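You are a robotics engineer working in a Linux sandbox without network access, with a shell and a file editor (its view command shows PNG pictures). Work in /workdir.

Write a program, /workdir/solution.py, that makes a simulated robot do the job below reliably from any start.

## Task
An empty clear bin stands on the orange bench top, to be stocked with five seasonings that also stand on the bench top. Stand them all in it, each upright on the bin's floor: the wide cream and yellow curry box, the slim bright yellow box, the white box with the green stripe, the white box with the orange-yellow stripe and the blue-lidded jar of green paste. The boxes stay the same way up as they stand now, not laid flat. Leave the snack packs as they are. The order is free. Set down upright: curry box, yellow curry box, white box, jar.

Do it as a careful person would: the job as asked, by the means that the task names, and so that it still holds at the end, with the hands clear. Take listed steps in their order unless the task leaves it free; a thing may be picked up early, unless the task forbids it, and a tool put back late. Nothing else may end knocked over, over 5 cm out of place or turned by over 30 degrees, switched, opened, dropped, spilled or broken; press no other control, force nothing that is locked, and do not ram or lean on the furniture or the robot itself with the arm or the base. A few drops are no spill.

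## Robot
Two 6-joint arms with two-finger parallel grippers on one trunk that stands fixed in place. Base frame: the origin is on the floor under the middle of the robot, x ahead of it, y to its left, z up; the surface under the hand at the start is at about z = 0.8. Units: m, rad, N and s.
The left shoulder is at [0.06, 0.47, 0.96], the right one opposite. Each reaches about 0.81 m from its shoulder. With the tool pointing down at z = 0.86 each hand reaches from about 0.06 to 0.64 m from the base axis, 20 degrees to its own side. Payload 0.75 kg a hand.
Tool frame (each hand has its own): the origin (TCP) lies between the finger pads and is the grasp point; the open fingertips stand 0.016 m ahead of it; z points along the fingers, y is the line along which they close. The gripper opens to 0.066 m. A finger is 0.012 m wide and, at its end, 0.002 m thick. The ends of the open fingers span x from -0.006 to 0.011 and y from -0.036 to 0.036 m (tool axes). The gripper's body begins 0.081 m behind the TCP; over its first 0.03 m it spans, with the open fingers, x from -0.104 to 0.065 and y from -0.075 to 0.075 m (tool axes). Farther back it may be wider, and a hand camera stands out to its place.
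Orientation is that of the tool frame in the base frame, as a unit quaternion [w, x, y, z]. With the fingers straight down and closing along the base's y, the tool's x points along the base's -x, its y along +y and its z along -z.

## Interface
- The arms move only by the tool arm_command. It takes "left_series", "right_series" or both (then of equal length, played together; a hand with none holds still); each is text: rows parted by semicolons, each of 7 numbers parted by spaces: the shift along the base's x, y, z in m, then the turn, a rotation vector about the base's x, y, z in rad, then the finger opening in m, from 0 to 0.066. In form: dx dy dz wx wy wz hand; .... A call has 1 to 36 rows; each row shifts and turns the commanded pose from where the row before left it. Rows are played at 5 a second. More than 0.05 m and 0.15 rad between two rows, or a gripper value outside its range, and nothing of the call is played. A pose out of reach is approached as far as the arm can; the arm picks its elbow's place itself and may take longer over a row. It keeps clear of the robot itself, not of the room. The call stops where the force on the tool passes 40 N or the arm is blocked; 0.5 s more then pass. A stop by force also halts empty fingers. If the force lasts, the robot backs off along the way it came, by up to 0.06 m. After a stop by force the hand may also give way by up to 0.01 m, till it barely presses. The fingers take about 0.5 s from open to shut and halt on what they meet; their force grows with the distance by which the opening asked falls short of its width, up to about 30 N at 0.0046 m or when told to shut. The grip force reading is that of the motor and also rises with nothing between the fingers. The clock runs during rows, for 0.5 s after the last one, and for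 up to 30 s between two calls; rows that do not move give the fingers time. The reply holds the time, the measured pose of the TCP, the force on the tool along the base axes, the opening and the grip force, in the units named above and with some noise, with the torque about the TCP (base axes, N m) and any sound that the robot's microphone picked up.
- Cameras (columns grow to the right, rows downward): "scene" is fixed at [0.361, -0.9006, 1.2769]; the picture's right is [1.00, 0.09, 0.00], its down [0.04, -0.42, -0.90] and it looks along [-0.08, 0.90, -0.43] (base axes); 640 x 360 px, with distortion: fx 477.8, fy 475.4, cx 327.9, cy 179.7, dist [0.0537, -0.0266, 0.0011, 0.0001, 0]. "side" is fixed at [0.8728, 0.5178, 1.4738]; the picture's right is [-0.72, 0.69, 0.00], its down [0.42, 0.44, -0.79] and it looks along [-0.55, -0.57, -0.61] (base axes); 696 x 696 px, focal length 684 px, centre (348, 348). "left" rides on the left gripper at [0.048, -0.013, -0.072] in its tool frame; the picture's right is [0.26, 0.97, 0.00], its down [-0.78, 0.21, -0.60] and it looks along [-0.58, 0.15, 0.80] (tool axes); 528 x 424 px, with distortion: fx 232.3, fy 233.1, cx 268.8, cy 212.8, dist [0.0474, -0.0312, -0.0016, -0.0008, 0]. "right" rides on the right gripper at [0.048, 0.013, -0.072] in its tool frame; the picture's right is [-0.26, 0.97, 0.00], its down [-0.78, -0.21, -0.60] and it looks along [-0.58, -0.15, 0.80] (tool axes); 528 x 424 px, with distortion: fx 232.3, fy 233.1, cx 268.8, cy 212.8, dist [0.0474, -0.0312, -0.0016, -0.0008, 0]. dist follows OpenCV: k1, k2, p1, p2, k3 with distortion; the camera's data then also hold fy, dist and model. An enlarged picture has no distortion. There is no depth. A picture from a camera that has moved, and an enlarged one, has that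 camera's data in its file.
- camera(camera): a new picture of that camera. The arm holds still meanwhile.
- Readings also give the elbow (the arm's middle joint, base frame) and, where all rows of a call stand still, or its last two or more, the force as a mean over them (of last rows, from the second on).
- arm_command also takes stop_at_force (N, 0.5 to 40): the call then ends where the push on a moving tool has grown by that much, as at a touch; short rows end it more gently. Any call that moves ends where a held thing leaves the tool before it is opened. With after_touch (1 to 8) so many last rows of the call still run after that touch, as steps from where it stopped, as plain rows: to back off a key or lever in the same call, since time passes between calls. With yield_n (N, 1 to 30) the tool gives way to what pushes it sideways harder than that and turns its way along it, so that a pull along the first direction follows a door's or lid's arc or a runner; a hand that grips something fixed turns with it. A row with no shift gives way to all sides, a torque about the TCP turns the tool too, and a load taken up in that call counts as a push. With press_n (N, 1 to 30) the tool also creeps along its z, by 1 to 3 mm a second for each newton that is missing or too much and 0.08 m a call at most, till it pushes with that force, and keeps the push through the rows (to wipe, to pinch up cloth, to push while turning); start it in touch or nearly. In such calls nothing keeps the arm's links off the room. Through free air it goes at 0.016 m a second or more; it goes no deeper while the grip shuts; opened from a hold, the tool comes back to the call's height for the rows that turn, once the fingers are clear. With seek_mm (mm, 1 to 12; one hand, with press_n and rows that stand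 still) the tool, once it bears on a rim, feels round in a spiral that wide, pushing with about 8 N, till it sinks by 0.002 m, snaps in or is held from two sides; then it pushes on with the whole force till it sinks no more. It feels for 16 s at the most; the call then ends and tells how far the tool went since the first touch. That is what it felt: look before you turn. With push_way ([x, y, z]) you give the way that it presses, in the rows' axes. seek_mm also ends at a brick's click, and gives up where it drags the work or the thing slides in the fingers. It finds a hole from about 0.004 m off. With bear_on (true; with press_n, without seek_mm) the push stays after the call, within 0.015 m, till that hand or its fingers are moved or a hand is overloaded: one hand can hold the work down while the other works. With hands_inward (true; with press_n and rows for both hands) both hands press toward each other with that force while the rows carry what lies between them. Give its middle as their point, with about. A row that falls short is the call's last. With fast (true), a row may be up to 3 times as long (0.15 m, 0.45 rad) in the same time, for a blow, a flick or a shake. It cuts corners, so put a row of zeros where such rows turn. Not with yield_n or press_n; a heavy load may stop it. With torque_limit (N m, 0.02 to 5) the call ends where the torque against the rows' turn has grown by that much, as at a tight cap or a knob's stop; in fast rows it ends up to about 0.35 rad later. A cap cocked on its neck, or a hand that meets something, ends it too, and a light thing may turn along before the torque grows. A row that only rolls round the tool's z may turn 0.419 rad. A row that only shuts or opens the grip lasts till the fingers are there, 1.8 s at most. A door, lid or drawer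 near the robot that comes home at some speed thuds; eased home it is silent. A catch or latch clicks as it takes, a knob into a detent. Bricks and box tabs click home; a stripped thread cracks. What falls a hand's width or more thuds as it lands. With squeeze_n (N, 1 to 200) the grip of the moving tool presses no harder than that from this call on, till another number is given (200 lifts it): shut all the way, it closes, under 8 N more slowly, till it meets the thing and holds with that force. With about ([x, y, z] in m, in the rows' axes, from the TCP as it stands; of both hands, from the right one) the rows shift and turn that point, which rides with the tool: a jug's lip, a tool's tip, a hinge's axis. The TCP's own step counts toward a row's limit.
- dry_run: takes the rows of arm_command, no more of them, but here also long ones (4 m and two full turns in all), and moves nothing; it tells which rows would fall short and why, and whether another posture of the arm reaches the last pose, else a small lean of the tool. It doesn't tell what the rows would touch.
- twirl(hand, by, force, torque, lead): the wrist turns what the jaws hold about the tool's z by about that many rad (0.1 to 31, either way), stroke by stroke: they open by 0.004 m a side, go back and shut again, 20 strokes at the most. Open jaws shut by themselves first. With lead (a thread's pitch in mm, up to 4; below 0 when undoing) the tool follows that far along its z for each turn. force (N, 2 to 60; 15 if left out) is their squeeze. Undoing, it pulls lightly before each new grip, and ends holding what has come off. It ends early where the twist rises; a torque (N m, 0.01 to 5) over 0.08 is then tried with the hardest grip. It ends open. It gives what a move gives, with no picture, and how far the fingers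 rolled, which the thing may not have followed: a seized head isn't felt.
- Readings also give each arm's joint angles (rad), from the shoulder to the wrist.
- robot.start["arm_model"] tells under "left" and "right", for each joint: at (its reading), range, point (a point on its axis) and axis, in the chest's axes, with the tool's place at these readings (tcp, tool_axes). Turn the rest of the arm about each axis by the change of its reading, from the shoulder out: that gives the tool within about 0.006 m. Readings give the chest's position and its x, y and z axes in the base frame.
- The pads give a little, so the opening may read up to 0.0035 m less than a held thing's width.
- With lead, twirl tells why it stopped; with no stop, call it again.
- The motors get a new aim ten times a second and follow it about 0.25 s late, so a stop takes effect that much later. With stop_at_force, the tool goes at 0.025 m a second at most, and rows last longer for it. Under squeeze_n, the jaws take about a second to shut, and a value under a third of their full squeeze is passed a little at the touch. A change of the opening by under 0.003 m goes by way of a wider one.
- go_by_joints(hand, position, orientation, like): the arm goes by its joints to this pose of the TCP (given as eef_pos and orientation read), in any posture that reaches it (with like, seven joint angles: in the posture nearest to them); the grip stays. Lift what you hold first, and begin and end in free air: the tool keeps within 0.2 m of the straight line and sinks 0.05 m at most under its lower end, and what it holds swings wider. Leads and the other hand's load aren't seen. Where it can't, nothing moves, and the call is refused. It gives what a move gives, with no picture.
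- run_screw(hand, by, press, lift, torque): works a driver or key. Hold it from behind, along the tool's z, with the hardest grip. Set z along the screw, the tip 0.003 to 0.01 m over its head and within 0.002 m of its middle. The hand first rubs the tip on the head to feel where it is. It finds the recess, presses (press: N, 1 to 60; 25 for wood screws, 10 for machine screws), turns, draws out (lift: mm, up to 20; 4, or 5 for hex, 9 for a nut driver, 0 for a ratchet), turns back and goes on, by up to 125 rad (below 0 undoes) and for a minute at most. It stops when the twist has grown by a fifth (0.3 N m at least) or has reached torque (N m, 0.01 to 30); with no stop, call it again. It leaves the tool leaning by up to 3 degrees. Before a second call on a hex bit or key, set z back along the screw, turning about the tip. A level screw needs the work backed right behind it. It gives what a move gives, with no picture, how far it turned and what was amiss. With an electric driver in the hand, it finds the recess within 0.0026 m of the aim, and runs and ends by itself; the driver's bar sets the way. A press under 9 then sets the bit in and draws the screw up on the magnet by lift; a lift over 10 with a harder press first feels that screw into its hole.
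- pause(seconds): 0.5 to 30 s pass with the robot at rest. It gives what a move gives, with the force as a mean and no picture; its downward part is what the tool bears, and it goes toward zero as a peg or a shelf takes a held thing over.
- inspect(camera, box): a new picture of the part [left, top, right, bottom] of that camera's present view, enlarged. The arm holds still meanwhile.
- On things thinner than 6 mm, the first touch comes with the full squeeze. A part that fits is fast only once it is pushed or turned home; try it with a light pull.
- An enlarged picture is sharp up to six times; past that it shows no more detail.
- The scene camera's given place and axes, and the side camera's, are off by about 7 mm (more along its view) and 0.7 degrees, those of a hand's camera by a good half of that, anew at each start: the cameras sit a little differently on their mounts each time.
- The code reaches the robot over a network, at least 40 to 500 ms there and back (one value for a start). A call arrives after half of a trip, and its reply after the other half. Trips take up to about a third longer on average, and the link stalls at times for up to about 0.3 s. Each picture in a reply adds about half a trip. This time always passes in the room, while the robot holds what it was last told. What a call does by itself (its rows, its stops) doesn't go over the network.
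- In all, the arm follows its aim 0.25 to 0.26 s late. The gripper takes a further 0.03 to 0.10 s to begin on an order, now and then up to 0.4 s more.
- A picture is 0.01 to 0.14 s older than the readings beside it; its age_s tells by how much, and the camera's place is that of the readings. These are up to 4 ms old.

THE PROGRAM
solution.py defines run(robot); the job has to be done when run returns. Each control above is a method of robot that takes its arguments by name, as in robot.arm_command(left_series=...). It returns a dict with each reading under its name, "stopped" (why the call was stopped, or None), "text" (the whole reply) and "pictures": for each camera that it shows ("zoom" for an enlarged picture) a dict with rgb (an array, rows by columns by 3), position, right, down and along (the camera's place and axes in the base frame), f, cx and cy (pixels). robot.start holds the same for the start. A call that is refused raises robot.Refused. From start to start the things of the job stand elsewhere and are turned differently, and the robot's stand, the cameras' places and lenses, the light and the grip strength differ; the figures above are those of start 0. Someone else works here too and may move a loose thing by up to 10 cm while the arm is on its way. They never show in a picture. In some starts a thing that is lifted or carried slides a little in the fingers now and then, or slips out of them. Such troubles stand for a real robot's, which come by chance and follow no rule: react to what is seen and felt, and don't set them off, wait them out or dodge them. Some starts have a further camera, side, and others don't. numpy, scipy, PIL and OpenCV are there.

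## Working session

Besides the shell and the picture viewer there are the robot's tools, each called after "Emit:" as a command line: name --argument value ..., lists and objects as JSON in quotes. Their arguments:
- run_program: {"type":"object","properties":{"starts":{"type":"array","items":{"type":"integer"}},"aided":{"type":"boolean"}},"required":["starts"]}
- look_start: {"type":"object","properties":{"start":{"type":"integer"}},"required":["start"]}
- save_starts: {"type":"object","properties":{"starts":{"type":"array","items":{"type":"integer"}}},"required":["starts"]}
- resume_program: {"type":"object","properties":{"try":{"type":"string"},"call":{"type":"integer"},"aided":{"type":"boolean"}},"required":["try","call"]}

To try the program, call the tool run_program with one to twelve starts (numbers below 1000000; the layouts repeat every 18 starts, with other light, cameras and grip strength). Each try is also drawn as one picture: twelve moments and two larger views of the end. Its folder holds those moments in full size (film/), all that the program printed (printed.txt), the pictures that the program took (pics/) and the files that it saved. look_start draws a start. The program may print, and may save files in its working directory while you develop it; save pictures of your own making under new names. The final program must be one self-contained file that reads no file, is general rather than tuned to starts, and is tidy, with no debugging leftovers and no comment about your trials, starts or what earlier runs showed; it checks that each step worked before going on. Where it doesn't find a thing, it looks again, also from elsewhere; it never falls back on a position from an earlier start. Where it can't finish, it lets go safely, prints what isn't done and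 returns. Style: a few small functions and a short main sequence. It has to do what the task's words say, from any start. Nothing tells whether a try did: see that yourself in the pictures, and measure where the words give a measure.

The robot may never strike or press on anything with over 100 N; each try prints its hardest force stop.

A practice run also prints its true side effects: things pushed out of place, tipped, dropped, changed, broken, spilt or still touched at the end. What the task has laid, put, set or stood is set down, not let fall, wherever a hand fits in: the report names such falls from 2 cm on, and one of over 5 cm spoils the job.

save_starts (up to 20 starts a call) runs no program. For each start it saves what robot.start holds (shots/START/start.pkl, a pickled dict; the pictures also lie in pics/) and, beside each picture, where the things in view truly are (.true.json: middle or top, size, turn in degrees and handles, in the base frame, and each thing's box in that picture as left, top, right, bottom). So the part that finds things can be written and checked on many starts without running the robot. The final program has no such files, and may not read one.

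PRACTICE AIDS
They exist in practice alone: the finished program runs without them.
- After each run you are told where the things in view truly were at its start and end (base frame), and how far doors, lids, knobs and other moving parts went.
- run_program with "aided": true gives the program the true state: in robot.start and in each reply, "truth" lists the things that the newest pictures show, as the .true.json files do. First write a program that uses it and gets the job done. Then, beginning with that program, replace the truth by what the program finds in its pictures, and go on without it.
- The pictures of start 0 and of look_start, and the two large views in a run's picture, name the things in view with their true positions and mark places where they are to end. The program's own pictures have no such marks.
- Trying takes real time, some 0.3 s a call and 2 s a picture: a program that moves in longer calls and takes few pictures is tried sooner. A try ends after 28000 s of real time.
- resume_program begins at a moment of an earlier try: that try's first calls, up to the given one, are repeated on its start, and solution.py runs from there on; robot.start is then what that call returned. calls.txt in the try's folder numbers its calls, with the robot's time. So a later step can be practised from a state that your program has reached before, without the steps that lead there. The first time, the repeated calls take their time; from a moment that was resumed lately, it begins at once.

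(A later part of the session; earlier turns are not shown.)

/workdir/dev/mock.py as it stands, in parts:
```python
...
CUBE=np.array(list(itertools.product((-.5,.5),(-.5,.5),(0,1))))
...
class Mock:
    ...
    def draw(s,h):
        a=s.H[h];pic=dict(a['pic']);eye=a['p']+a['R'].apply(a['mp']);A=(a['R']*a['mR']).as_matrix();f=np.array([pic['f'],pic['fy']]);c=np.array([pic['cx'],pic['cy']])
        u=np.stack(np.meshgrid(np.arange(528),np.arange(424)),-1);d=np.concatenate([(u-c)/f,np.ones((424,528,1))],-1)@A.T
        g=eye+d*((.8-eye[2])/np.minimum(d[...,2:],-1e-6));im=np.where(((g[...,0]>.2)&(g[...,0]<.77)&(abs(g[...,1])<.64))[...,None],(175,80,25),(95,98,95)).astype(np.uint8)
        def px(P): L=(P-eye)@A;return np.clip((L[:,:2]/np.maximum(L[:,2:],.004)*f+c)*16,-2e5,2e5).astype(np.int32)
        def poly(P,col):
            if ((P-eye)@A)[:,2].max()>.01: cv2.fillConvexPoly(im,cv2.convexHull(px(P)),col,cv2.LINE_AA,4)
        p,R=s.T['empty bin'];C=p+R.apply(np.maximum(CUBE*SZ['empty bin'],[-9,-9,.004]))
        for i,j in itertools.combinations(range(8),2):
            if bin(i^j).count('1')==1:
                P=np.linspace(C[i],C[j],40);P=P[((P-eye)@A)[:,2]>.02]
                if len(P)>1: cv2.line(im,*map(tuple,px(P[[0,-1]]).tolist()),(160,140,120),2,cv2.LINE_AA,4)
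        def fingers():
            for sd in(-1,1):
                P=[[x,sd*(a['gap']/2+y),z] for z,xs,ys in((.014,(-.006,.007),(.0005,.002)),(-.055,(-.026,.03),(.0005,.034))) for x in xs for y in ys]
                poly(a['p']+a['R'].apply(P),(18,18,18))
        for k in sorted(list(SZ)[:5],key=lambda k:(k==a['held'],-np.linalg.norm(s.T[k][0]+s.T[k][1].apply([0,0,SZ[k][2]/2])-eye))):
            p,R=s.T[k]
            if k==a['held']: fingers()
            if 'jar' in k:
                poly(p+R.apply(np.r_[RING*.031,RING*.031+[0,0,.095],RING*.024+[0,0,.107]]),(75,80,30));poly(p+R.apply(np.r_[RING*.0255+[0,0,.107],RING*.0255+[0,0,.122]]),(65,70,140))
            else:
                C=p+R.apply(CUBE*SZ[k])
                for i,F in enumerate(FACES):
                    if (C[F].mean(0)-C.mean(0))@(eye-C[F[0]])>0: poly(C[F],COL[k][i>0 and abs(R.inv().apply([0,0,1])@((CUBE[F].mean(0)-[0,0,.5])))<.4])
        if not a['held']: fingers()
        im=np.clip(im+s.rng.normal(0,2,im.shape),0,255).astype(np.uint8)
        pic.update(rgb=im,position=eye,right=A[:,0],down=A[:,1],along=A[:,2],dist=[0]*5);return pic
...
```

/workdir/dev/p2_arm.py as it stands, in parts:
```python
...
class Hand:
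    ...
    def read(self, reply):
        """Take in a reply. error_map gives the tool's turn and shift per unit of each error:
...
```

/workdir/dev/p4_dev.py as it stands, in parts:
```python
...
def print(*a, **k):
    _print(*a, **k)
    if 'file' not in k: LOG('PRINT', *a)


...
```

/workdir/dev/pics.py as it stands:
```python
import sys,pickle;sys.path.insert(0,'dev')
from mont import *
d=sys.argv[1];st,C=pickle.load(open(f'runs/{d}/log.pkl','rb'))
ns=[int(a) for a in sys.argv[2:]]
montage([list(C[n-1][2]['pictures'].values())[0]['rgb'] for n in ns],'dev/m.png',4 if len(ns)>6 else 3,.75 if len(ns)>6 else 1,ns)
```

```bash
cd /workdir; python3 - <<'EOF'
s=open('dev/mock.py').read()
s=s.replace("COL[k][i>0 and abs(R.inv().apply([0,0,1])@((CUBE[F].mean(0)-[0,0,.5])))<.4]","COL[k][int(i>0)]")
open('dev/mock.py','w').write(s)
EOF
python3 dev/mock.py 1 & python3 dev/mock.py 3; wait; grep -v '^  ' /tmp/mock1.txt | cut -c1-150 | head -14
```

```text
All five stand in the bin.
3 cpu 32 robot 214 calls 204 pics 48 in bin 5 [] {'cu': (10, 198), 'wa': (12, 146), 'fi': (15, 72), 'gi': (14, 126), 'ch': (5, 203), 'em': (16, 120)}
All five stand in the bin.
1 cpu 40 robot 227 calls 210 pics 48 in bin 5 [] {'cu': (13, 213), 'wa': (13, 183), 'fi': (14, 79), 'gi': (15, 115), 'ch': (5, 217), 'em': (12, 38)}
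shift [0.1 0.2 0.4]
see #4 l: sl(42,-25,0,-17) ja(-33,7,0)
see #6 l: sl(-4,-5,0,0) ja(-1,-4,0) cu(-1,-2,0,0)
see #8 l: cu(-2,-3,1,0) sl(-4,-4,1,-1) ja(-3,-4,0) bi(0,-3,-2,0)
shift [ 0.1 -0.2  0.4]
see #13 r: bi(0,-2,-2,0) fi(-3,0,0,0) se(-4,-1,0,0)
see #15 r: fi(1,-1,0,1) se(1,-1,0,0) bi(2,-2,-2,0)
see #17 r: cu(-1,-2,1,0) sl(-2,-3,1,-1) bi(0,-1,-2,0)
== find_lost
plan cu l l20 d24 b20 t0 c0.42 @384,-62 h271|fi r l0 d24 b0 t0 c0.05 @297,-76 h361|se r l0 d12 b0 t0 c0.22 @295,7 h91|sl l l10 d14 b0 t90 c0.32 @369,4
== take
see #24 l: cu(-1,-1,1,0) ja(-1,-3,0)
see #27 l: cu(0,0,1,0)
held #32 cu(0,0,1,0) [20. 24. 20.]
```

Emit:
run_program --starts '[1,2,3,4,5,6]' --aided true

```text
start 1: the program ran to its end; ended at 400 s after 270 calls; force stops 0; side effects: none; picture: runs/007_start1/film.png
truly, at the start (base frame, m): curry box middle [0.417, 0.144, 0.836], turned -15.0 degrees; empty bin top [0.359, -0.038, 0.804], turned 91.0 degrees; wasabi box middle [0.533, 0.28, 0.857], turned 149.0 degrees; five-spice box middle [0.349, -0.414, 0.835], turned -164.0 degrees; ginger powder box middle [0.379, -0.322, 0.835], turned 138.0 degrees; chive paste jar middle [0.436, 0.293, 0.861], turned -160.0 degrees; empty bin middle [0.359, -0.038, 0.85], turned 91.0 degrees
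truly, at the end (base frame, m): curry box middle [0.41, 0.0, 0.84], turned 2.0 degrees; empty bin top [0.359, -0.038, 0.804], turned 91.0 degrees; wasabi box middle [0.311, -0.115, 0.861], turned -179.0 degrees; five-spice box middle [0.412, -0.082, 0.839], turned -88.0 degrees; ginger powder box middle [0.309, -0.049, 0.839], turned -178.0 degrees; chive paste jar middle [0.294, 0.022, 0.865], turned 142.0 degrees
truly, parts that move: scan key slides from 0 (shut) to 2 (open) mm: -0 at the start, -0 to -0 on the way, -0 at the end; left bench drawer slides from 0 (shut) to 380 (open) mm: 0 at the start, 0 to 0 on the way, 0 at the end; right bench drawer slides from 0 (shut) to 380 (open) mm: 0 at the start, 0 to 0 on the way, 0 at the end
All five stand in the bin.

start 2: the program ran to its end; ended at 285 s after 247 calls; force stops 0; side effects: none; picture: runs/007_start2/film.png
truly, at the start (base frame, m): curry box middle [0.332, 0.323, 0.836], turned -83.0 degrees; empty bin top [0.356, -0.04, 0.804], turned -2.0 degrees; wasabi box middle [0.543, 0.152, 0.857], turned 61.0 degrees; five-spice box middle [0.363, -0.295, 0.835], turned 93.0 degrees; ginger powder box middle [0.492, -0.27, 0.835], turned -26.0 degrees; chive paste jar middle [0.459, 0.325, 0.861], turned -69.0 degrees; empty bin middle [0.356, -0.04, 0.85], turned -2.0 degrees; cocoa biscuit pack middle [0.699, -0.122, 0.81], turned 34.0 degrees; left bench drawer middle [0.42, 0.28, 0.645], slid to 0.0 (shut 0.0, open 0.38); cocoa biscuit pack middle [0.704, 0.14, 0.81], turned -124.0 degrees
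truly, at the end (base frame, m): curry box middle [0.399, 0.008, 0.84], turned -92.0 degrees; empty bin top [0.356, -0.04, 0.804], turned -2.0 degrees; wasabi box middle [0.312, 0.063, 0.861], turned -3.0 degrees; five-spice box middle [0.316, -0.102, 0.839], turned 88.0 degrees; ginger powder box middle [0.306, 0.013, 0.839], turned -1.0 degrees; chive paste jar middle [0.396, -0.109, 0.865], turned -55.0 degrees
truly, parts that move: left bench drawer slides from 0 (shut) to 380 (open) mm: 0 at the start, 0 to 0 on the way, 0 at the end; scan key slides from 0 (shut) to 2 (open) mm: -0 at the start, -0 to -0 on the way, -0 at the end; right bench drawer slides from 0 (shut) to 380 (open) mm: 0 at the start, 0 to 0 on the way, 0 at the end
Starting over: the jar is gone
All five stand in the bin.

start 3: the program ran to its end; ended at 243 s after 185 calls; force stops 3, the hardest at 40 N; side effects: ginger is still touched; picture: runs/007_start3/film.png
truly, at the start (base frame, m): curry box middle [0.316, 0.071, 0.836], turned -3.0 degrees; empty bin top [0.359, -0.183, 0.804], turned -6.0 degrees; wasabi box middle [0.578, 0.126, 0.857], turned -100.0 degrees; five-spice box middle [0.318, -0.429, 0.835], turned -118.0 degrees; ginger powder box middle [0.553, -0.325, 0.835], turned 66.0 degrees; chive paste jar middle [0.383, 0.218, 0.861], turned -38.0 degrees; empty bin middle [0.359, -0.183, 0.85], turned -6.0 degrees; right bench drawer middle [0.42, -0.45, 0.645], slid to 0.0 (shut 0.0, open 0.38); cocoa biscuit pack middle [0.704, 0.09, 0.81], turned -124.0 degrees; cocoa biscuit pack middle [0.699, -0.172, 0.81], turned 34.0 degrees; left bench drawer middle [0.42, 0.23, 0.645], slid to 0.0 (shut 0.0, open 0.38); onion rusk bag middle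 [0.819, -0.423, 0.958], turned -90.0 degrees; sponge middle [0.7, -0.57, 0.816]
truly, at the end (base frame, m): curry box middle [0.389, -0.146, 0.84], turned -6.0 degrees; empty bin top [0.359, -0.183, 0.804], turned -6.0 degrees; wasabi box middle [0.578, 0.126, 0.857], turned -100.0 degrees; five-spice box middle [0.39, -0.25, 0.839], turned -96.0 degrees; ginger powder box middle [0.308, -0.224, 0.839], turned -6.0 degrees; chive paste jar middle [0.383, 0.218, 0.861], turned -38.0 degrees; empty bin middle [0.359, -0.183, 0.85], turned -6.0 degrees; right bench drawer middle [0.42, -0.45, 0.645], slid to 0.0 (shut 0.0, open 0.38); cocoa biscuit pack middle [0.699, -0.172, 0.81], turned 34.0 degrees
truly, parts that move: right bench drawer slides from 0 (shut) to 380 (open) mm: 0 at the start, 0 to 0 on the way, 0 at the end; left bench drawer slides from 0 (shut) to 380 (open) mm: 0 at the start, 0 to 0 on the way, 0 at the end
Starting over: stopped in row 2 (right hand): the force on the tool passed its limit at 40 N (the readings are from after the stop); the commanded pose is now the measured one
Starting over: stopped in row 3 (right hand): the force on the tool passed its limit at 40 N (the readings are from after the stop); the commanded pose is now the measured one
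CRASH ly["stopped"])
<run_path>.Interrupted: stopped in row 2 (right hand): the force on the tool passed its limit at 40 N (the readings are from after the stop); the commanded pose is now the measured one

start 4: the program ran to its end; ended at 304 s after 260 calls; force stops 1, the hardest at 40 N; side effects: none; picture: runs/007_start4/film.png
truly, at the start (base frame, m): curry box middle [0.336, 0.168, 0.836], turned 137.0 degrees; empty bin top [0.394, -0.043, 0.804], turned 83.0 degrees; wasabi box middle [0.49, 0.172, 0.857], turned -30.0 degrees; five-spice box middle [0.253, -0.367, 0.835], turned 91.0 degrees; ginger powder box middle [0.419, -0.401, 0.835], turned 120.0 degrees; chive paste jar middle [0.374, 0.417, 0.861], turned -109.0 degrees; empty bin middle [0.394, -0.043, 0.85], turned 83.0 degrees; cocoa biscuit pack middle [0.704, 0.14, 0.81], turned -124.0 degrees
truly, at the end (base frame, m): curry box middle [0.363, -0.003, 0.84], turned 173.0 degrees; empty bin top [0.394, -0.043, 0.804], turned 83.0 degrees; wasabi box middle [0.37, 0.044, 0.861], turned -8.0 degrees; five-spice box middle [0.433, -0.095, 0.839], turned 83.0 degrees; ginger powder box middle [0.335, -0.088, 0.839], turned -97.0 degrees; chive paste jar middle [0.478, 0.011, 0.865], turned 169.0 degrees
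truly, parts that move: left bench drawer slides from 0 (shut) to 380 (open) mm: 0 at the start, 0 to 0 on the way, 0 at the end; right bench drawer slides from 0 (shut) to 380 (open) mm: 0 at the start, 0 to 0 on the way, 0 at the end; scan key slides from 0 (shut) to 2 (open) mm: -0 at the start, -0 to -0 on the way, -0 at the end
Starting over: stopped in row 1 (left hand): the force on the tool passed its limit at 40 N (the readings are from after the stop); the commanded pose is now the measured one
All five stand in the bin.

start 5: the program ran to its end; ended at 260 s after 229 calls; force stops 2, the hardest at 40 N; side effects: chive is still touched; picture: runs/007_start5/film.png
truly, at the start (base frame, m): curry box middle [0.262, 0.154, 0.836], turned 134.0 degrees; empty bin top [0.423, -0.072, 0.804], turned 87.0 degrees; wasabi box middle [0.523, 0.126, 0.857], turned -51.0 degrees; five-spice box middle [0.34, -0.419, 0.835], turned -140.0 degrees; ginger powder box middle [0.569, -0.36, 0.835], turned -104.0 degrees; chive paste jar middle [0.534, 0.317, 0.861], turned -131.0 degrees; empty bin middle [0.423, -0.072, 0.85], turned 87.0 degrees; cocoa biscuit pack middle [0.704, 0.09, 0.81], turned -124.0 degrees
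truly, at the end (base frame, m): curry box middle [0.372, -0.037, 0.84], turned 86.0 degrees; empty bin top [0.42, -0.075, 0.804], turned 86.0 degrees; wasabi box middle [0.423, -0.029, 0.861], turned -5.0 degrees; five-spice box middle [0.481, -0.112, 0.839], turned 176.0 degrees; ginger powder box middle [0.475, -0.029, 0.839], turned -94.0 degrees; chive paste jar middle [0.345, -0.153, 1.012], turned 104.0 degrees; empty bin middle [0.42, -0.075, 0.85], turned 86.0 degrees; cocoa biscuit pack middle [0.699, -0.172, 0.81], turned 34.0 degrees
truly, parts that move: left bench drawer slides from 0 (shut) to 380 (open) mm: 0 at the start, 0 to 0 on the way, 0 at the end; scan key slides from 0 (shut) to 2 (open) mm: -0 at the start, -0 to -0 on the way, -0 at the end
Starting over: stopped in row 1 (left hand): the force on the tool passed its limit at 40 N (the readings are from after the stop); the commanded pose is now the measured one
CRASH ply["stopped"])
<run_path>.Interrupted: stopped in row 1 (left hand): the force on the tool passed its limit at 40 N (the readings are from after the stop); the commanded pose is now the measured one

start 6: the program ran to its end; ended at 324 s after 272 calls; force stops 1, the hardest at 40 N; side effects: none; picture: runs/007_start6/film.png
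truly, at the start (base frame, m): curry box middle [0.379, 0.174, 0.836], turned -62.0 degrees; empty bin top [0.439, -0.108, 0.804], turned -1.0 degrees; wasabi box middle [0.48, 0.2, 0.857], turned -104.0 degrees; five-spice box middle [0.284, -0.391, 0.835], turned 14.0 degrees; ginger powder box middle [0.414, -0.346, 0.835], turned -58.0 degrees; chive paste jar middle [0.389, 0.38, 0.861], turned 105.0 degrees; empty bin middle [0.439, -0.108, 0.85], turned -1.0 degrees; left bench drawer middle [0.42, 0.28, 0.645], slid to 0.0 (shut 0.0, open 0.38); cocoa biscuit pack middle [0.704, 0.14, 0.81], turned -124.0 degrees; cocoa biscuit pack middle [0.699, -0.122, 0.81], turned 34.0 degrees; right bench drawer middle [0.419, -0.4, 0.645], slid to 0.0 (shut 0.0, open 0.38)
truly, at the end (base frame, m): curry box middle [0.393, -0.046, 0.84], turned -91.0 degrees; empty bin top [0.439, -0.108, 0.804], turned -1.0 degrees; wasabi box middle [0.352, -0.029, 0.861], turned -92.0 degrees; five-spice box middle [0.478, -0.106, 0.839], turned -1.0 degrees; ginger powder box middle [0.391, -0.175, 0.839], turned -1.0 degrees; chive paste jar middle [0.461, -0.03, 0.865], turned 119.0 degrees
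truly, parts that move: left bench drawer slides from 0 (shut) to 380 (open) mm: 0 at the start, 0 to 0 on the way, 0 at the end; right bench drawer slides from 0 (shut) to 380 (open) mm: 0 at the start, 0 to 0 on the way, 0 at the end; scan key slides from 0 (shut) to 2 (open) mm: -0 at the start, -0 to -0 on the way, -0 at the end
Starting over: stopped in row 1 (right hand): the force on the tool passed its limit at 40 N (the readings are from after the stop); the commanded pose is now the measured one
All five stand in the bin.
```

```bash
cd /workdir; for s in 3 4 5 6; do echo "=== $s"; grep -B4 -A1 'stopped in row' runs/007_start$s/log.txt | grep -v PRINT | cut -c1-110 | grep -v 'Interrupted\|raise\|File'; done; for s in 1 2 3 4 5 6; do echo $s; grep '^held' runs/007_start$s/log.txt | cut -d' ' -f3-4 | sed 's/ \[.*//' | tr '\n' ' '; echo; done
```

```text
=== 3
  #59 t91.1 r n2 d[-1, -3, -6] -> [372.7, -166.1, 854.4] gap25.8 F[-4, 3, 26]  
  #60 t92.3 r n2 d[-1, -3, -6] -> [373.0, -166.3, 854.3] gap25.8 F[-9, -3, 29]  
  #61 t93.5 r n2 d[-2, -3, -6] -> [373.1, -166.5, 854.3] gap25.8 F[-7, -5, 32]  
  #62 t94.7 r n2 d[-2, -3, -6] -> [373.2, -166.7, 853.9] gap25.8 F[-10, -7, 39]  
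  #63 t96.0 r n2 d[-2, -2, -5] -> [373.3, -166.8, 853.3] gap25.8 F[-4, -3, 0] stopped in row 2 (right hand): t
held #64 cu(4,2,4,0) [30. 24. 20.]
--
see #162 r: 
  #163 t217.9 r n2 d[0, 0, -7] -> [306.0, -228.4, 862.7] gap29.0 F[1, 1, 8]  ['stops so far: 1, the hardest at
  #164 t219.1 r n2 d[1, 0, -7] -> [307.7, -227.1, 861.1] gap29.0 F[0, -1, 19]  ['stops so far: 1, the hardest 
  #165 t220.5 r n3 d[0, -1, -12] -> [310.3, -224.7, 860.7] gap29.1 F[-7, -5, 36]  ['stops so far: 1, the harde
  #166 t221.8 r n3 d[-3, -4, -12] -> [311.0, -224.9, 857.9] gap29.1 F[3, 2, -1] stopped in row 3 (right hand):
held #167 se(0,0,8,1) [ 0. 24.  0.]
--
  #181 t238.1 r n2 d[0, 0, -7] -> [306.8, -227.6, 862.3] gap29.0 F[1, 1, 6]  ['stops so far: 2, the hardest at
  #182 t239.3 r n2 d[0, 0, -7] -> [307.8, -226.5, 858.0] gap29.0 F[0, 2, 12]  ['stops so far: 2, the hardest a
  #183 t240.5 r n2 d[0, -2, -9] -> [308.6, -226.4, 857.2] gap29.1 F[0, 2, 30]  ['stops so far: 2, the hardest 
  #184 t241.7 r n2 d[-1, -2, -8] -> [308.8, -226.3, 857.2] gap29.0 F[-13, -10, 34]  ['stops so far: 2, the har
  #185 t242.8 r n2 d[-1, -2, -8] -> [309.2, -226.4, 855.9] gap29.0 F[1, 1, 0] stopped in row 2 (right hand): t
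Traceback (most recent call last):
--
    self.play([np.r_[shift, turn] / count] * count)
    ~~~~~~~~~^^^^^^^^^^^^^^^^^^^^^^^^^^^^^^^^^^^^^^

--
    self.play([np.r_[shift, turn] / count] * count)
    ~~~~~~~~~^^^^^^^^^^^^^^^^^^^^^^^^^^^^^^^^^^^^^^


=== 4
see #231 l: 
plan ja l l30 d9 b0 t0 c0.04 @477,11 h308
  #232 t276.4 l n1 d[0, 0, 7] -> [482.6, 6.2, 1070.8] gap49.5 F[13, -12, 6]  
  move res [ 2.8 -3.1 -4.9] 0.8
  #233 t277.8 l n1 d[-6, 3, 5] -> [476.9, 7.3, 1054.5] gap49.5 F[-22, 22, -16] stopped in row 1 (left hand): t
held #234 ja(2,1,-3) [30.  9.  0.]
=== 5
see #221 l: 
plan ja l l50 d9 b0 t0 c0.24 @343,-140 h266
  #222 t254.2 l n1 d[0, 0, 6] -> [342.6, -146.3, 1074.2] gap47.2 F[-5, 9, -4]  
  move res [-0.3 -2.2 -3. ] 1.3
  #223 t255.5 l n1 d[-4, 3, 3] -> [340.9, -147.1, 1045.6] gap47.2 F[5, -8, 3] stopped in row 1 (left hand): th
held #224 ja(4,2,-1) [50.  9.  0.]
--
  #226 t257.5 l n1 d[-1, 2, 19] -> [341.3, -150.2, 1063.3] gap47.2 F[1, -1, -11]  ['stops so far: 1, the harde
  #227 t258.3 l n1 d[-1, 3, 14] -> [343.2, -149.5, 1070.5] gap47.2 F[19, -30, -1]  ['stops so far: 1, the hard
  move res [ 2.5 -2.7 -6.7] 3.1
held #228 ja(5,2,-1 T5) [50.  9.  0.]
  #229 t259.5 l n1 d[0, 0, 7] -> [343.7, -148.9, 1068.3] gap47.2 F[-18, 26, -13] stopped in row 1 (left hand):
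Traceback (most recent call last):
--
    self.play([np.r_[shift, turn] / count] * count)
    ~~~~~~~~~^^^^^^^^^^^^^^^^^^^^^^^^^^^^^^^^^^^^^^

--
    self.play([np.r_[shift, turn] / count] * count)
    ~~~~~~~~~^^^^^^^^^^^^^^^^^^^^^^^^^^^^^^^^^^^^^^


=== 6
  #144 t180.0 r n1 d[-1, 0, -5] -> [393.7, -175.2, 865.2] gap28.7 F[0, -3, 24]  
  #145 t180.9 r n1 d[-2, 0, -5] -> [393.8, -174.9, 865.1] gap28.7 F[-12, -13, 23]  
  #146 t181.8 r n1 d[-2, -1, -5] -> [393.9, -174.7, 865.1] gap28.7 F[-5, -8, 30]  
  #147 t182.6 r n1 d[-2, -1, -5] -> [394.1, -174.6, 865.0] gap28.7 F[-12, -14, 30]  
  #148 t183.8 r n1 d[-2, -1, -5] -> [394.1, -174.7, 864.7] gap28.7 F[-4, -4, -2] stopped in row 1 (right hand)
held #149 se(3,4,2,0) [ 0. 12.  0.]
1
cu(3,5,-2,1) cu(5,4,-3,0) cu(5,6,-2,1 T4) cu(4,5,1,1) cu(4,5,-2,0) fi(8,0,0,1) fi(8,0,-1,1) fi(1,3,4,1) fi(4,2,4,0) fi(4,3,3,0) se(7,-1,-2,0) se(7,-2,-2,0) se(6,-1,-3,0) se(6,1,-2,0) se(5,2,-2,0) sl(2,7,1,2) sl(4,7,-1,2 T4) sl(8,6,3,2 T6) sl(7,5,7,1) sl(5,3,6,1) ja(2,5,-1) ja(3,5,-2) ja(6,3,-1 T2) ja(5,3,-1) ja(4,2,0) 
2
cu(2,2,-1,1) cu(3,3,-1,0) cu(2,4,-2,0 T5) cu(2,2,-2,0) cu(2,3,-2,0) fi(12,-2,-1,0) fi(12,-1,-2,0) fi(11,-1,-2,1 T5) fi(11,0,-1,0) fi(11,-1,-2,0) se(13,1,0,0) se(13,2,0,0) se(10,1,1,0) se(11,2,1,1) se(11,2,0,0) sl(6,3,-1,1) sl(7,3,-1,1 T3) sl(7,0,0,1) sl(6,0,0,1) sl(6,0,0,1) ja(6,1,-2) ja(5,4,1 T7) ja(7,3,1 T12) ja(7,2,1 T7) ja(9,1,1 T6) 
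3
cu(0,1,2,1) cu(1,-1,4,0 T8) cu(5,1,8,0 T7) cu(4,2,8,1 T7) cu(4,2,4,0) cu(5,1,5,1) cu(5,1,5,1) cu(2,1,5,0) cu(2,1,4,1) fi(3,0,-1,1) fi(3,0,-1,1) fi(1,1,2,1) fi(1,1,2,1) fi(1,2,0,0) se(1,1,-3,0) se(2,-1,4,0) se(1,-1,13,0 T2) se(0,0,13,1) se(0,0,8,1) se(2,-2,9,1) se(2,-1,8,0 T2) se(0,-1,10,1 T2) 
4
cu(0,1,0,1) cu(1,2,0,0) cu(2,3,0,0 T4) cu(1,3,0,1) cu(1,2,-1,0) fi(8,2,-1,1) fi(6,3,-1,0) fi(4,2,-3,0) fi(5,2,-3,1) fi(5,2,-3,0) se(6,0,-2,0) se(7,1,-2,0) se(5,4,-2,0) se(5,5,-2,0) se(4,6,-2,0) sl(-1,4,1,0) sl(0,5,1,1 T4) sl(0,5,2,1 T5) sl(-1,4,1,1) sl(0,4,2,1) ja(0,3,-2) ja(1,4,-2) ja(2,3,-3 T3) ja(2,1,-3) ja(2,2,-5 T3) ja(2,1,-2 T4) ja(0,1,-3) ja(2,1,-2) 
5
cu(1,2,0,0) cu(1,1,-1,0) cu(1,2,0,0 T5) cu(2,2,0,0) cu(3,3,-1,0) fi(5,-1,0,0) fi(5,0,0,0) fi(3,0,0,0) fi(4,1,5,0) fi(4,1,4,0) se(5,3,1,0) se(6,3,0,-1) se(2,3,0,0 T5) se(2,3,0,0) se(3,3,0,0) sl(5,3,-1,1) sl(6,2,-1,1) sl(8,4,-1,1 T11) sl(7,4,-1,1) sl(7,3,-1,1) ja(2,3,-1) ja(2,3,-1) ja(5,2,-1 T2) ja(4,2,-1) ja(5,2,-1 T5) 
6
cu(2,-9,0,0) cu(3,-10,4,0) cu(0,-8,4,0 T10) cu(0,-9,2,0) cu(1,-9,2,0) fi(1,6,0,0) fi(3,5,1,0) fi(1,4,-4,0 T7) fi(0,5,-3,0) fi(-1,5,-3,0) se(1,1,-3,0) se(2,1,2,0) se(4,3,4,-1) se(2,4,3,0) se(3,4,2,0) se(5,4,2,0) se(5,4,2,0) se(2,4,3,0) se(2,4,2,0) sl(3,-4,0,0) sl(4,-5,0,0) sl(4,-6,-2,0 T4) sl(4,-5,-2,0) sl(6,-4,-1,1) ja(3,-4,0) ja(3,-5,0) ja(4,-4,-3 T8) ja(5,-4,-3) ja(4,-5,-3) 
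```

```bash
cd /workdir; cat > dev/moved.py <<'EOF'
import sys,pickle,numpy as np
st,C=pickle.load(open(f'runs/{sys.argv[1]}/log.pkl','rb'));T={t['name']:(0,t) for t in st['truth'] if 'centre' in t}
for i,(n,k,r) in enumerate(C,1):
    for t in r.get('truth') or []:
        if 'centre' in t and any(a in t['name'] for a in sys.argv[2:]):
            if t['name'] in T:
                j,o=T[t['name']]
                if np.abs(np.subtract(o['centre'],t['centre'])).max()>.0015: print(t['name'][:9],j,'->',i,o['centre'],t['centre'],t.get('yaw'),t.get('tilt'))
            T[t['name']]=(i,t)
EOF
python3 dev/moved.py 007_start5 bin; python3 dev/moved.py 007_start2 jar | head -3; grep -v '^  ' runs/007_start5/log.txt | cut -c1-130 | sed -n 1,200p | grep -v '^held\|^==' | sed -n 18,40p
```

```text
empty bin 103 -> 104 [0.423, -0.072, 0.85] [0.42, -0.075, 0.85] 86.0 0
chive pas 189 -> 190 [0.459, 0.325, 0.861] [0.433, 0.336, 0.861] -67.0 0
chive pas 190 -> 191 [0.433, 0.336, 0.861] [0.381, 0.357, 0.861] -70.0 0
chive pas 210 -> 211 [0.381, 0.357, 0.861] [0.377, 0.356, 0.883] -70.0 6
see #69 r: fi(6,0,0,0) se(8,2,0,0)
see #87 r: se(7,1,0,1)
plan fi r l10 d24 b0 t0 c0.03 @487,-108 h357|se r l20 d24 b0 t0 c0.20 @466,-23 h87|sl l l20 d26 b0 t0 c0.37 @329,-17 h357|ja l l40
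see #93 r: 
see #108 r: fi(6,1,0,0)
plan se r l20 d24 b0 t0 c0.20 @466,-23 h87|sl l l20 d26 b0 t0 c0.37 @329,-16 h357|ja l l40 d9 b0 t0 c0.59 @336,-137 h312
see #116 r: se(6,2,1,0) ja(3,4,-1) bi(5,3,-1,0)
see #119 r: se(6,2,1,0)
see #133 r: 
plan se r l20 d24 b0 t0 c0.17 @478,-27 h86|sl l l40 d14 b0 t90 c0.43 @427,-35 h356|ja l l50 d9 b0 t0 c0.47 @346,-138 h266
see #139 r: ja(3,4,0)
see #148 r: cu(5,1,0,0) se(5,1,1,1) sl(5,6,1,1) ja(2,3,-1)
plan sl l l30 d26 b0 t0 c0.39 @428,-24 h356|ja l l50 d9 b0 t0 c0.47 @345,-139 h266
see #158 l: fi(6,0,-1,0) sl(4,4,1,1)
see #161 l: fi(6,0,-1,0) sl(4,3,1,1)
see #175 l: 
plan sl l l30 d26 b0 t0 c0.37 @428,-24 h356|ja l l50 d9 b0 t0 c0.47 @346,-139 h266
see #181 l: fi(5,2,-1,0)
see #190 l: fi(6,2,-1,0) se(4,2,0,1) ja(2,3,-1) bi(4,2,-1,0)
see #197 r: cu(4,2,0,0) fi(5,2,0,1) se(4,2,0,1) sl(4,1,0,1) bi(3,1,-1,0)
plan ja l l50 d9 b0 t0 c0.47 @343,-140 h266
see #204 l: ja(1,3,-1)
see #207 l: ja(1,3,-1)
```

```bash
cd /workdir; awk '/^held #93/,/^see #108/' runs/007_start5/log.txt | cut -c1-110; awk '/^see #186/,/^see #204/' runs/007_start2/log.txt | cut -c1-130 | head -40; python3 - <<'EOF'
import pickle
st,C=pickle.load(open('runs/007_start5/log.pkl','rb'))
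print([ (i+1,len(c[2].get('truth') or [])) for i,c in enumerate(C[90:106],90)])
for i in (92,100,102,103,104): print(i+1,[(t['name'][:5],t['centre'],t.get('yaw'),t.get('tilt')) for t in C[i][2]['truth'] if t['name'][:3] in('fiv','emp') and 'centre' in t])
EOF
```

```text
held #93 fi(4,1,5,0) [10. 24.  0.]
see #93 r: 
  #94 t116.2 r n2 d[0, 0, -10] -> [485.1, -112.5, 855.6] gap28.7 F[4, 3, 5]  
  #95 t117.3 r n2 d[1, 0, -10] -> [487.1, -111.3, 850.0] gap28.7 F[7, 7, 12]  
  #96 t118.1 r n1 d[-1, -1, -5] -> [487.5, -111.0, 849.9] gap28.7 F[10, 10, 16]  
  #97 t119.1 r n1 d[-1, -1, -5] -> [487.5, -111.0, 849.8] gap28.7 F[0, 2, 16]  
  #98 t119.9 r n1 d[-1, -1, -5] -> [487.5, -111.1, 849.8] gap28.7 F[-12, -9, 15]  
  #99 t120.8 r n1 d[-1, -1, -5] -> [487.5, -111.2, 849.8] gap28.7 F[-12, -9, 16]  
  #100 t121.5 r n1 d[-1, -1, -5] -> [487.6, -111.2, 849.8] gap28.7 F[-5, -4, 21]  
  #101 t122.3 r n1 d[-1, -1, -5] -> [487.6, -111.2, 849.8] gap28.7 F[-4, -3, 23]  
  move res [1.3 1.1 4.7] 0.7
held #102 fi(4,1,4,0) [10. 24.  0.]
== let_go
  #103 t123.9 r n3 d[0, 0, 0] -> [481.1, -117.3, 822.0] gap53.9 F[0, 1, 6]  
  #104 t124.9 r n2 d[-3, 1, 22] -> [475.3, -122.6, 822.8] gap53.9 F[9, 5, -2]  
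  #105 t126.1 r n3 d[0, 7, 44] -> [473.0, -117.3, 854.9] gap53.9 F[0, -1, -8]  
  #106 t126.9 r n1 d[2, 2, 12] -> [475.4, -113.7, 869.8] gap53.9 F[16, 15, -1]  
  move res [0.5 1.8 3.4] 0.3
  #107 t128.1 r n3 d[-12, 2, 81] -> [464.2, -109.5, 946.4] gap53.9 F[-1, -2, -8]  
  move res [ 0.9  2.5 -4.1] 0.3
see #108 r: fi(6,1,0,0)
[(91, 16), (92, 16), (93, 16), (94, 16), (95, 16), (96, 16), (97, 16), (98, 16), (99, 16), (100, 16), (101, 16), (102, 16), (103, 16), (104, 16), (105, 16), (106, 16)]
93 [('five-', [0.483, -0.11, 0.853], 177.0, 1), ('empty', [0.423, -0.072, 0.85], 87.0, 0)]
101 [('five-', [0.485, -0.108, 0.839], 177.0, 0), ('empty', [0.423, -0.072, 0.85], 87.0, 0)]
103 [('five-', [0.485, -0.108, 0.839], 177.0, 0), ('empty', [0.423, -0.072, 0.85], 87.0, 0)]
104 [('five-', [0.481, -0.112, 0.839], 176.0, 0), ('empty', [0.42, -0.075, 0.85], 86.0, 0)]
105 [('five-', [0.481, -0.112, 0.839], 176.0, 0), ('empty', [0.42, -0.075, 0.85], 86.0, 0)]
```

```bash
cd /workdir; awk '/^see #206/,/^PRINT All/' runs/007_start2/log.txt | cut -c1-110 | grep -v '^plan' | head -50;  grep '^plan' runs/007_start2/log.txt | tail -2; python3 dev/pics.py 007_start2 $(grep '^held.*ja' runs/007_start2/log.txt | sed 's/held #//;s/ .*//' | tr '\n' ' ') 192
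```

```text
see #206 l: ja(6,3,0)
  #207 t243.3 l n2 d[7, -12, -16] -> [378.8, 368.6, 931.4] gap66.1 F[2, 3, 6]  
  #208 t244.4 l n2 d[7, -11, -16] -> [385.2, 356.2, 913.7] gap66.1 F[-3, 0, 5]  
  move res [-0.8 -1.2 -1.2] 0.3
  #209 t245.8 l n3 d[0, 0, 0] -> [385.7, 356.0, 913.2] gap49.5 F[-7, -1, 3]  
held #210 ja(6,1,-2) [40.  9.  0.]
== set_down
  #211 t247.6 l n2 d[0, 0, 40] -> [382.3, 356.7, 938.8] gap45.8 F[1, -1, -14]  
  #212 t248.6 l n2 d[3, -1, 55] -> [387.4, 356.2, 992.2] gap45.8 F[2, -1, -14]  
  #213 t249.6 l n2 d[-3, -1, 41] -> [386.9, 355.6, 1032.9] gap45.8 F[2, 0, -13]  
  #214 t250.7 l n2 d[-3, -1, 41] -> [385.1, 354.7, 1072.9] gap45.8 F[3, 0, -12]  
  move res [ 1.8 -0.1 -0.7] 0.2
held #215 ja(5,4,1 T7) [40.  9.  0.]
  #216 t252.3 l n4 d[2, -115, 0] -> [383.0, 241.6, 1081.1] gap45.8 F[-10, 6, -9]  
  #217 t253.8 l n4 d[5, -114, -10] -> [389.1, 127.7, 1068.8] gap45.7 F[-9, 10, -8]  
  #218 t255.4 l n4 d[1, -113, 2] -> [392.4, 13.8, 1068.8] gap45.9 F[-10, 15, -11]  
  #219 t256.8 l n4 d[1, -112, 2] -> [393.2, -99.5, 1065.7] gap45.9 F[-12, 27, -14]  
  move res [ 0.1 -0.7 -4.9] 4.4
held #220 ja(7,3,1 T12) [40.  9.  0.]
see #220 l: 
  #221 t258.1 l n1 d[0, 1, 5] -> [393.9, -99.7, 1068.3] gap45.7 F[-12, 23, -12]  
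  move res [ 0.4 -0.8 -2.3] 4.6
  #222 t259.2 l n2 d[0, 0, -33] -> [394.2, -100.3, 1031.4] gap45.7 F[6, -12, 2]  
  #223 t260.3 l n2 d[0, 1, -30] -> [391.7, -99.4, 999.6] gap45.7 F[7, -14, 1]  
  #224 t261.3 l n2 d[2, 1, -32] -> [392.6, -97.7, 979.2] gap45.7 F[2, -4, 2]  
  #225 t262.5 l n3 d[2, -1, -45] -> [393.6, -96.6, 938.0] gap45.7 F[1, -3, 3]  
  #226 t263.4 l n1 d[1, -2, -3] -> [394.5, -97.3, 931.4] gap45.7 F[-6, 9, -1]  
  #227 t264.2 l n1 d[0, -1, 3] -> [395.0, -97.1, 932.1] gap45.7 F[-12, 24, -6]  
  move res [ 0.5  1.  -2.8] 0.2
held #228 ja(7,2,1 T7) [40.  9.  0.]
see #228 l: 
  #229 t265.6 l n2 d[0, -1, -9] -> [396.9, -98.6, 930.5] gap45.7 F[2, -3, 3]  
  #230 t266.8 l n3 d[-2, 1, -16] -> [396.4, -99.4, 919.3] gap45.7 F[-2, 6, 3]  
  #231 t267.6 l n1 d[-2, 1, -4] -> [395.7, -98.1, 919.4] gap45.7 F[-4, 11, 2]  
  #232 t268.4 l n1 d[-1, 0, -5] -> [395.3, -97.9, 919.3] gap45.7 F[-6, 15, 3]  
  #233 t269.3 l n1 d[-1, 0, -4] -> [395.3, -98.0, 919.3] gap45.7 F[-6, 15, 7]  
  #234 t270.1 l n1 d[-1, 0, -4] -> [395.6, -98.9, 919.3] gap45.7 F[4, -4, 12]  
  #235 t270.9 l n1 d[-1, 1, -4] -> [395.7, -99.0, 919.3] gap45.7 F[-2, 6, 11]  
  #236 t271.7 l n1 d[-1, 1, -4] -> [395.7, -99.1, 919.2] gap45.7 F[5, -8, 15]  
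  move res [ 0.9 -1.1  4.3] 0.6
held #237 ja(9,1,1 T6) [40.  9.  0.]
== let_go
  #238 t273.4 l n3 d[0, 0, 0] -> [390.5, -96.5, 896.1] gap65.9 F[-1, 1, 4]  
  #239 t274.4 l n2 d[-10, 10, 18] -> [379.9, -84.8, 886.3] gap65.9 F[12, -23, -3]  
  #240 t275.9 l n4 d[-9, 8, 45] -> [373.1, -79.3, 933.7] gap65.9 F[11, -20, -2]  
  move res [ 1.8 -3.1  2.3] 0.4
  #241 t277.1 l n3 d[-38, 41, 65] -> [337.0, -42.1, 1004.6] gap65.9 F[8, -17, 0]  
  #242 t278.1 l n1 d[-2, 4, -7] -> [332.8, -36.1, 996.9] gap65.9 F[7, -18, 0]  
  move res [-2.2  1.9 -1. ] 0.5
see #243 l: cu(8,2,0,0) ja(12,0,0)
plan ja l l40 d9 b0 t0 c0.23 @398,-100 h313
plan ja l l40 d9 b0 t0 c0.03 @398,-101 h313
```

View /workdir/dev/m.png

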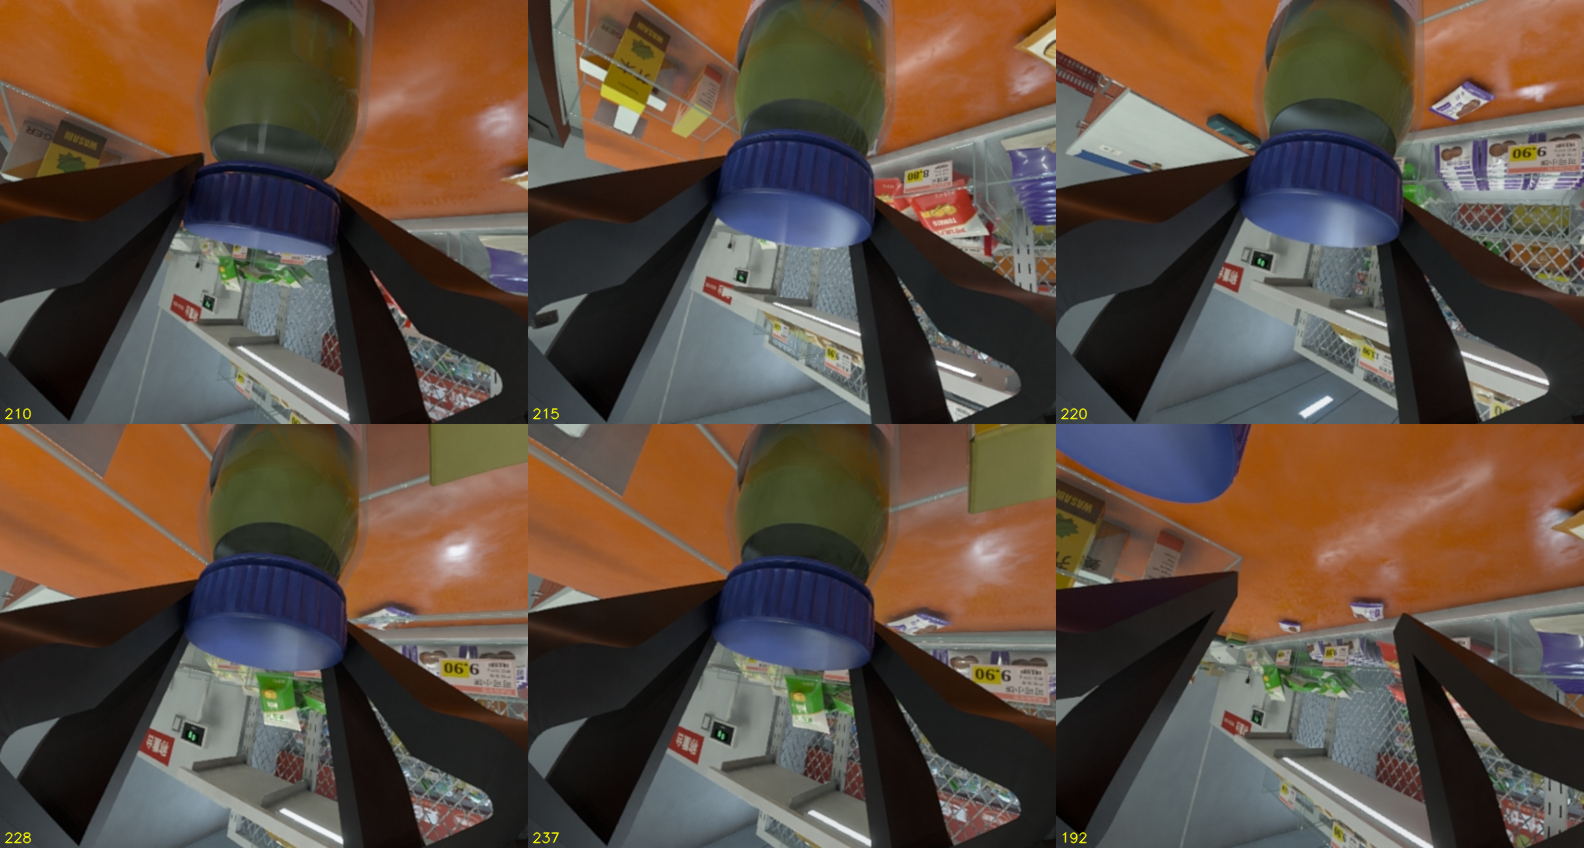

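```bash
cd /workdir; for d in 005_start0 007_start1 007_start2 007_start4 007_start5 007_start6; do echo -n "$d "; grep '^held.* ja' runs/$d/log.txt | head -1 | sed 's/.*\[/[/' | tr '\n' ' ';  awk '/^held.* ja/{f=1} /let_go/{f=0} f' runs/$d/log.txt | grep -o 'gap[0-9.]*' | sed 's/gap//' | uniq | tr '\n' ' '; echo; done; python3 - <<'EOF'
import pickle,numpy as np
for d in ('005_start0','007_start1','007_start2','007_start4','007_start5','007_start6'):
    st,C=pickle.load(open(f'runs/{d}/log.pkl','rb'))
    print(d,[(round(r['left_finger_gap']*1e3,1),r['left_grasp_force']) for i,(n,k,r) in enumerate(C) if n=='arm_command' and k.get('left_series','').endswith(' 0.00000 0.00000 0.00000')])
print([t for t in st['truth'] if 'jar' in t['name']])
EOF
```

```text
005_start0 [50.  9.  0.] 46.7 46.6 
007_start1 [0. 9. 0.] 47.3 
007_start2 [40.  9.  0.] 45.8 45.7 45.9 45.7 
007_start4 [30.  9.  0.] 49.5 49.6 
007_start5 [50.  9.  0.] 47.1 47.2 
007_start6 [30.  9.  0.] 49.1 49.0 
005_start0 [(25.9, 30.0), (25.9, 29.6), (25.9, 29.5), (25.9, 30.4), (25.9, 29.9), (25.9, 29.6), (43.2, 29.8), (43.2, 29.7), (43.2, 30.0), (43.2, 29.5), (43.2, 29.7), (43.2, 29.9), (42.8, 29.9), (46.7, 30.5), (46.7, 29.5), (46.7, 30.0), (46.7, 30.4), (46.6, 29.0), (46.6, 29.3), (46.6, 29.4)]
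007_start1 [(25.4, 33.0), (25.4, 32.8), (43.2, 32.8), (47.3, 33.4)]
007_start2 [(25.8, 25.7), (25.8, 25.6), (43.1, 25.9), (49.5, 26.5), (45.8, 26.2)]
007_start4 [(25.8, 32.9), (43.3, 32.7), (49.5, 33.2), (49.5, 33.1)]
007_start5 [(25.8, 32.3), (28.6, 33.3), (28.6, 32.9), (47.2, 33.3)]
007_start6 [(25.7, 33.4), (25.7, 32.7), (42.8, 32.6), (49.1, 33.3), (49.1, 33.1)]
[{'name': 'chive paste jar', 'centre': [0.389, 0.38, 0.861], 'size': [0.062, 0.062, 0.122], 'yaw': 105.0, 'tilt': 0, 'foot_top_z': [0.8, 0.922]}]
```

```bash
cd /workdir; cat > dev/events.py <<'EOF'
"""Lists moves of things that are not in a hand, and slides of those that are."""
import sys,pickle,numpy as np
from scipy.spatial.transform import Rotation as Rot
for d in sys.argv[1:]:
    st,C=pickle.load(open(f'runs/{d}/log.pkl','rb'));T={};out=[];R=st
    for i,(n,k,r) in enumerate([('',{},st)]+C):
        prev=R
        if 'left_eef_pos' in r: R=r
        for t in r.get('truth') or []:
            if 'centre' not in t or t['name'][:4] not in('curr','wasa','five','ging','chiv','empt'): continue
            c=np.array(t['centre']);nm=t['name'][:2]
            held=[h for h in('left','right') for q in(R,prev) if np.linalg.norm(c-q[h+'_eef_pos'])<.075 and q[h+'_grasp_force']>10 and q[h+'_finger_gap']>.015]
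            if nm in T and not held and (np.abs(T[nm][1]-c).max()>.0025 or t['tilt']>2>=T[nm][2]):
                out.append('%s#%d-%d%s%s dist%d'%(nm,T[nm][0],i,((c-T[nm][1])*1e3).round().astype(int).tolist(),' T%d'%t['tilt'] if t['tilt']>1 else '',1e3*min(np.linalg.norm(c-R[h+'_eef_pos']) for h in('left','right'))))
            T[nm]=(i,c,t['tilt'])
    print(d,' '.join(out).replace(', ',','))
EOF
python3 dev/events.py 005_start0 007_start{1,2,3,4,5,6}
```

```text
005_start0 
007_start1 
007_start2 ch#189-190[-26,11,0] dist127 ch#190-191[-52,21,0] dist112
007_start3 
007_start4 
007_start5 cu#103-104[-3,-2,0] dist135 fi#103-104[-4,-4,0] dist20 em#103-104[-3,-3,0] dist77
007_start6 
```

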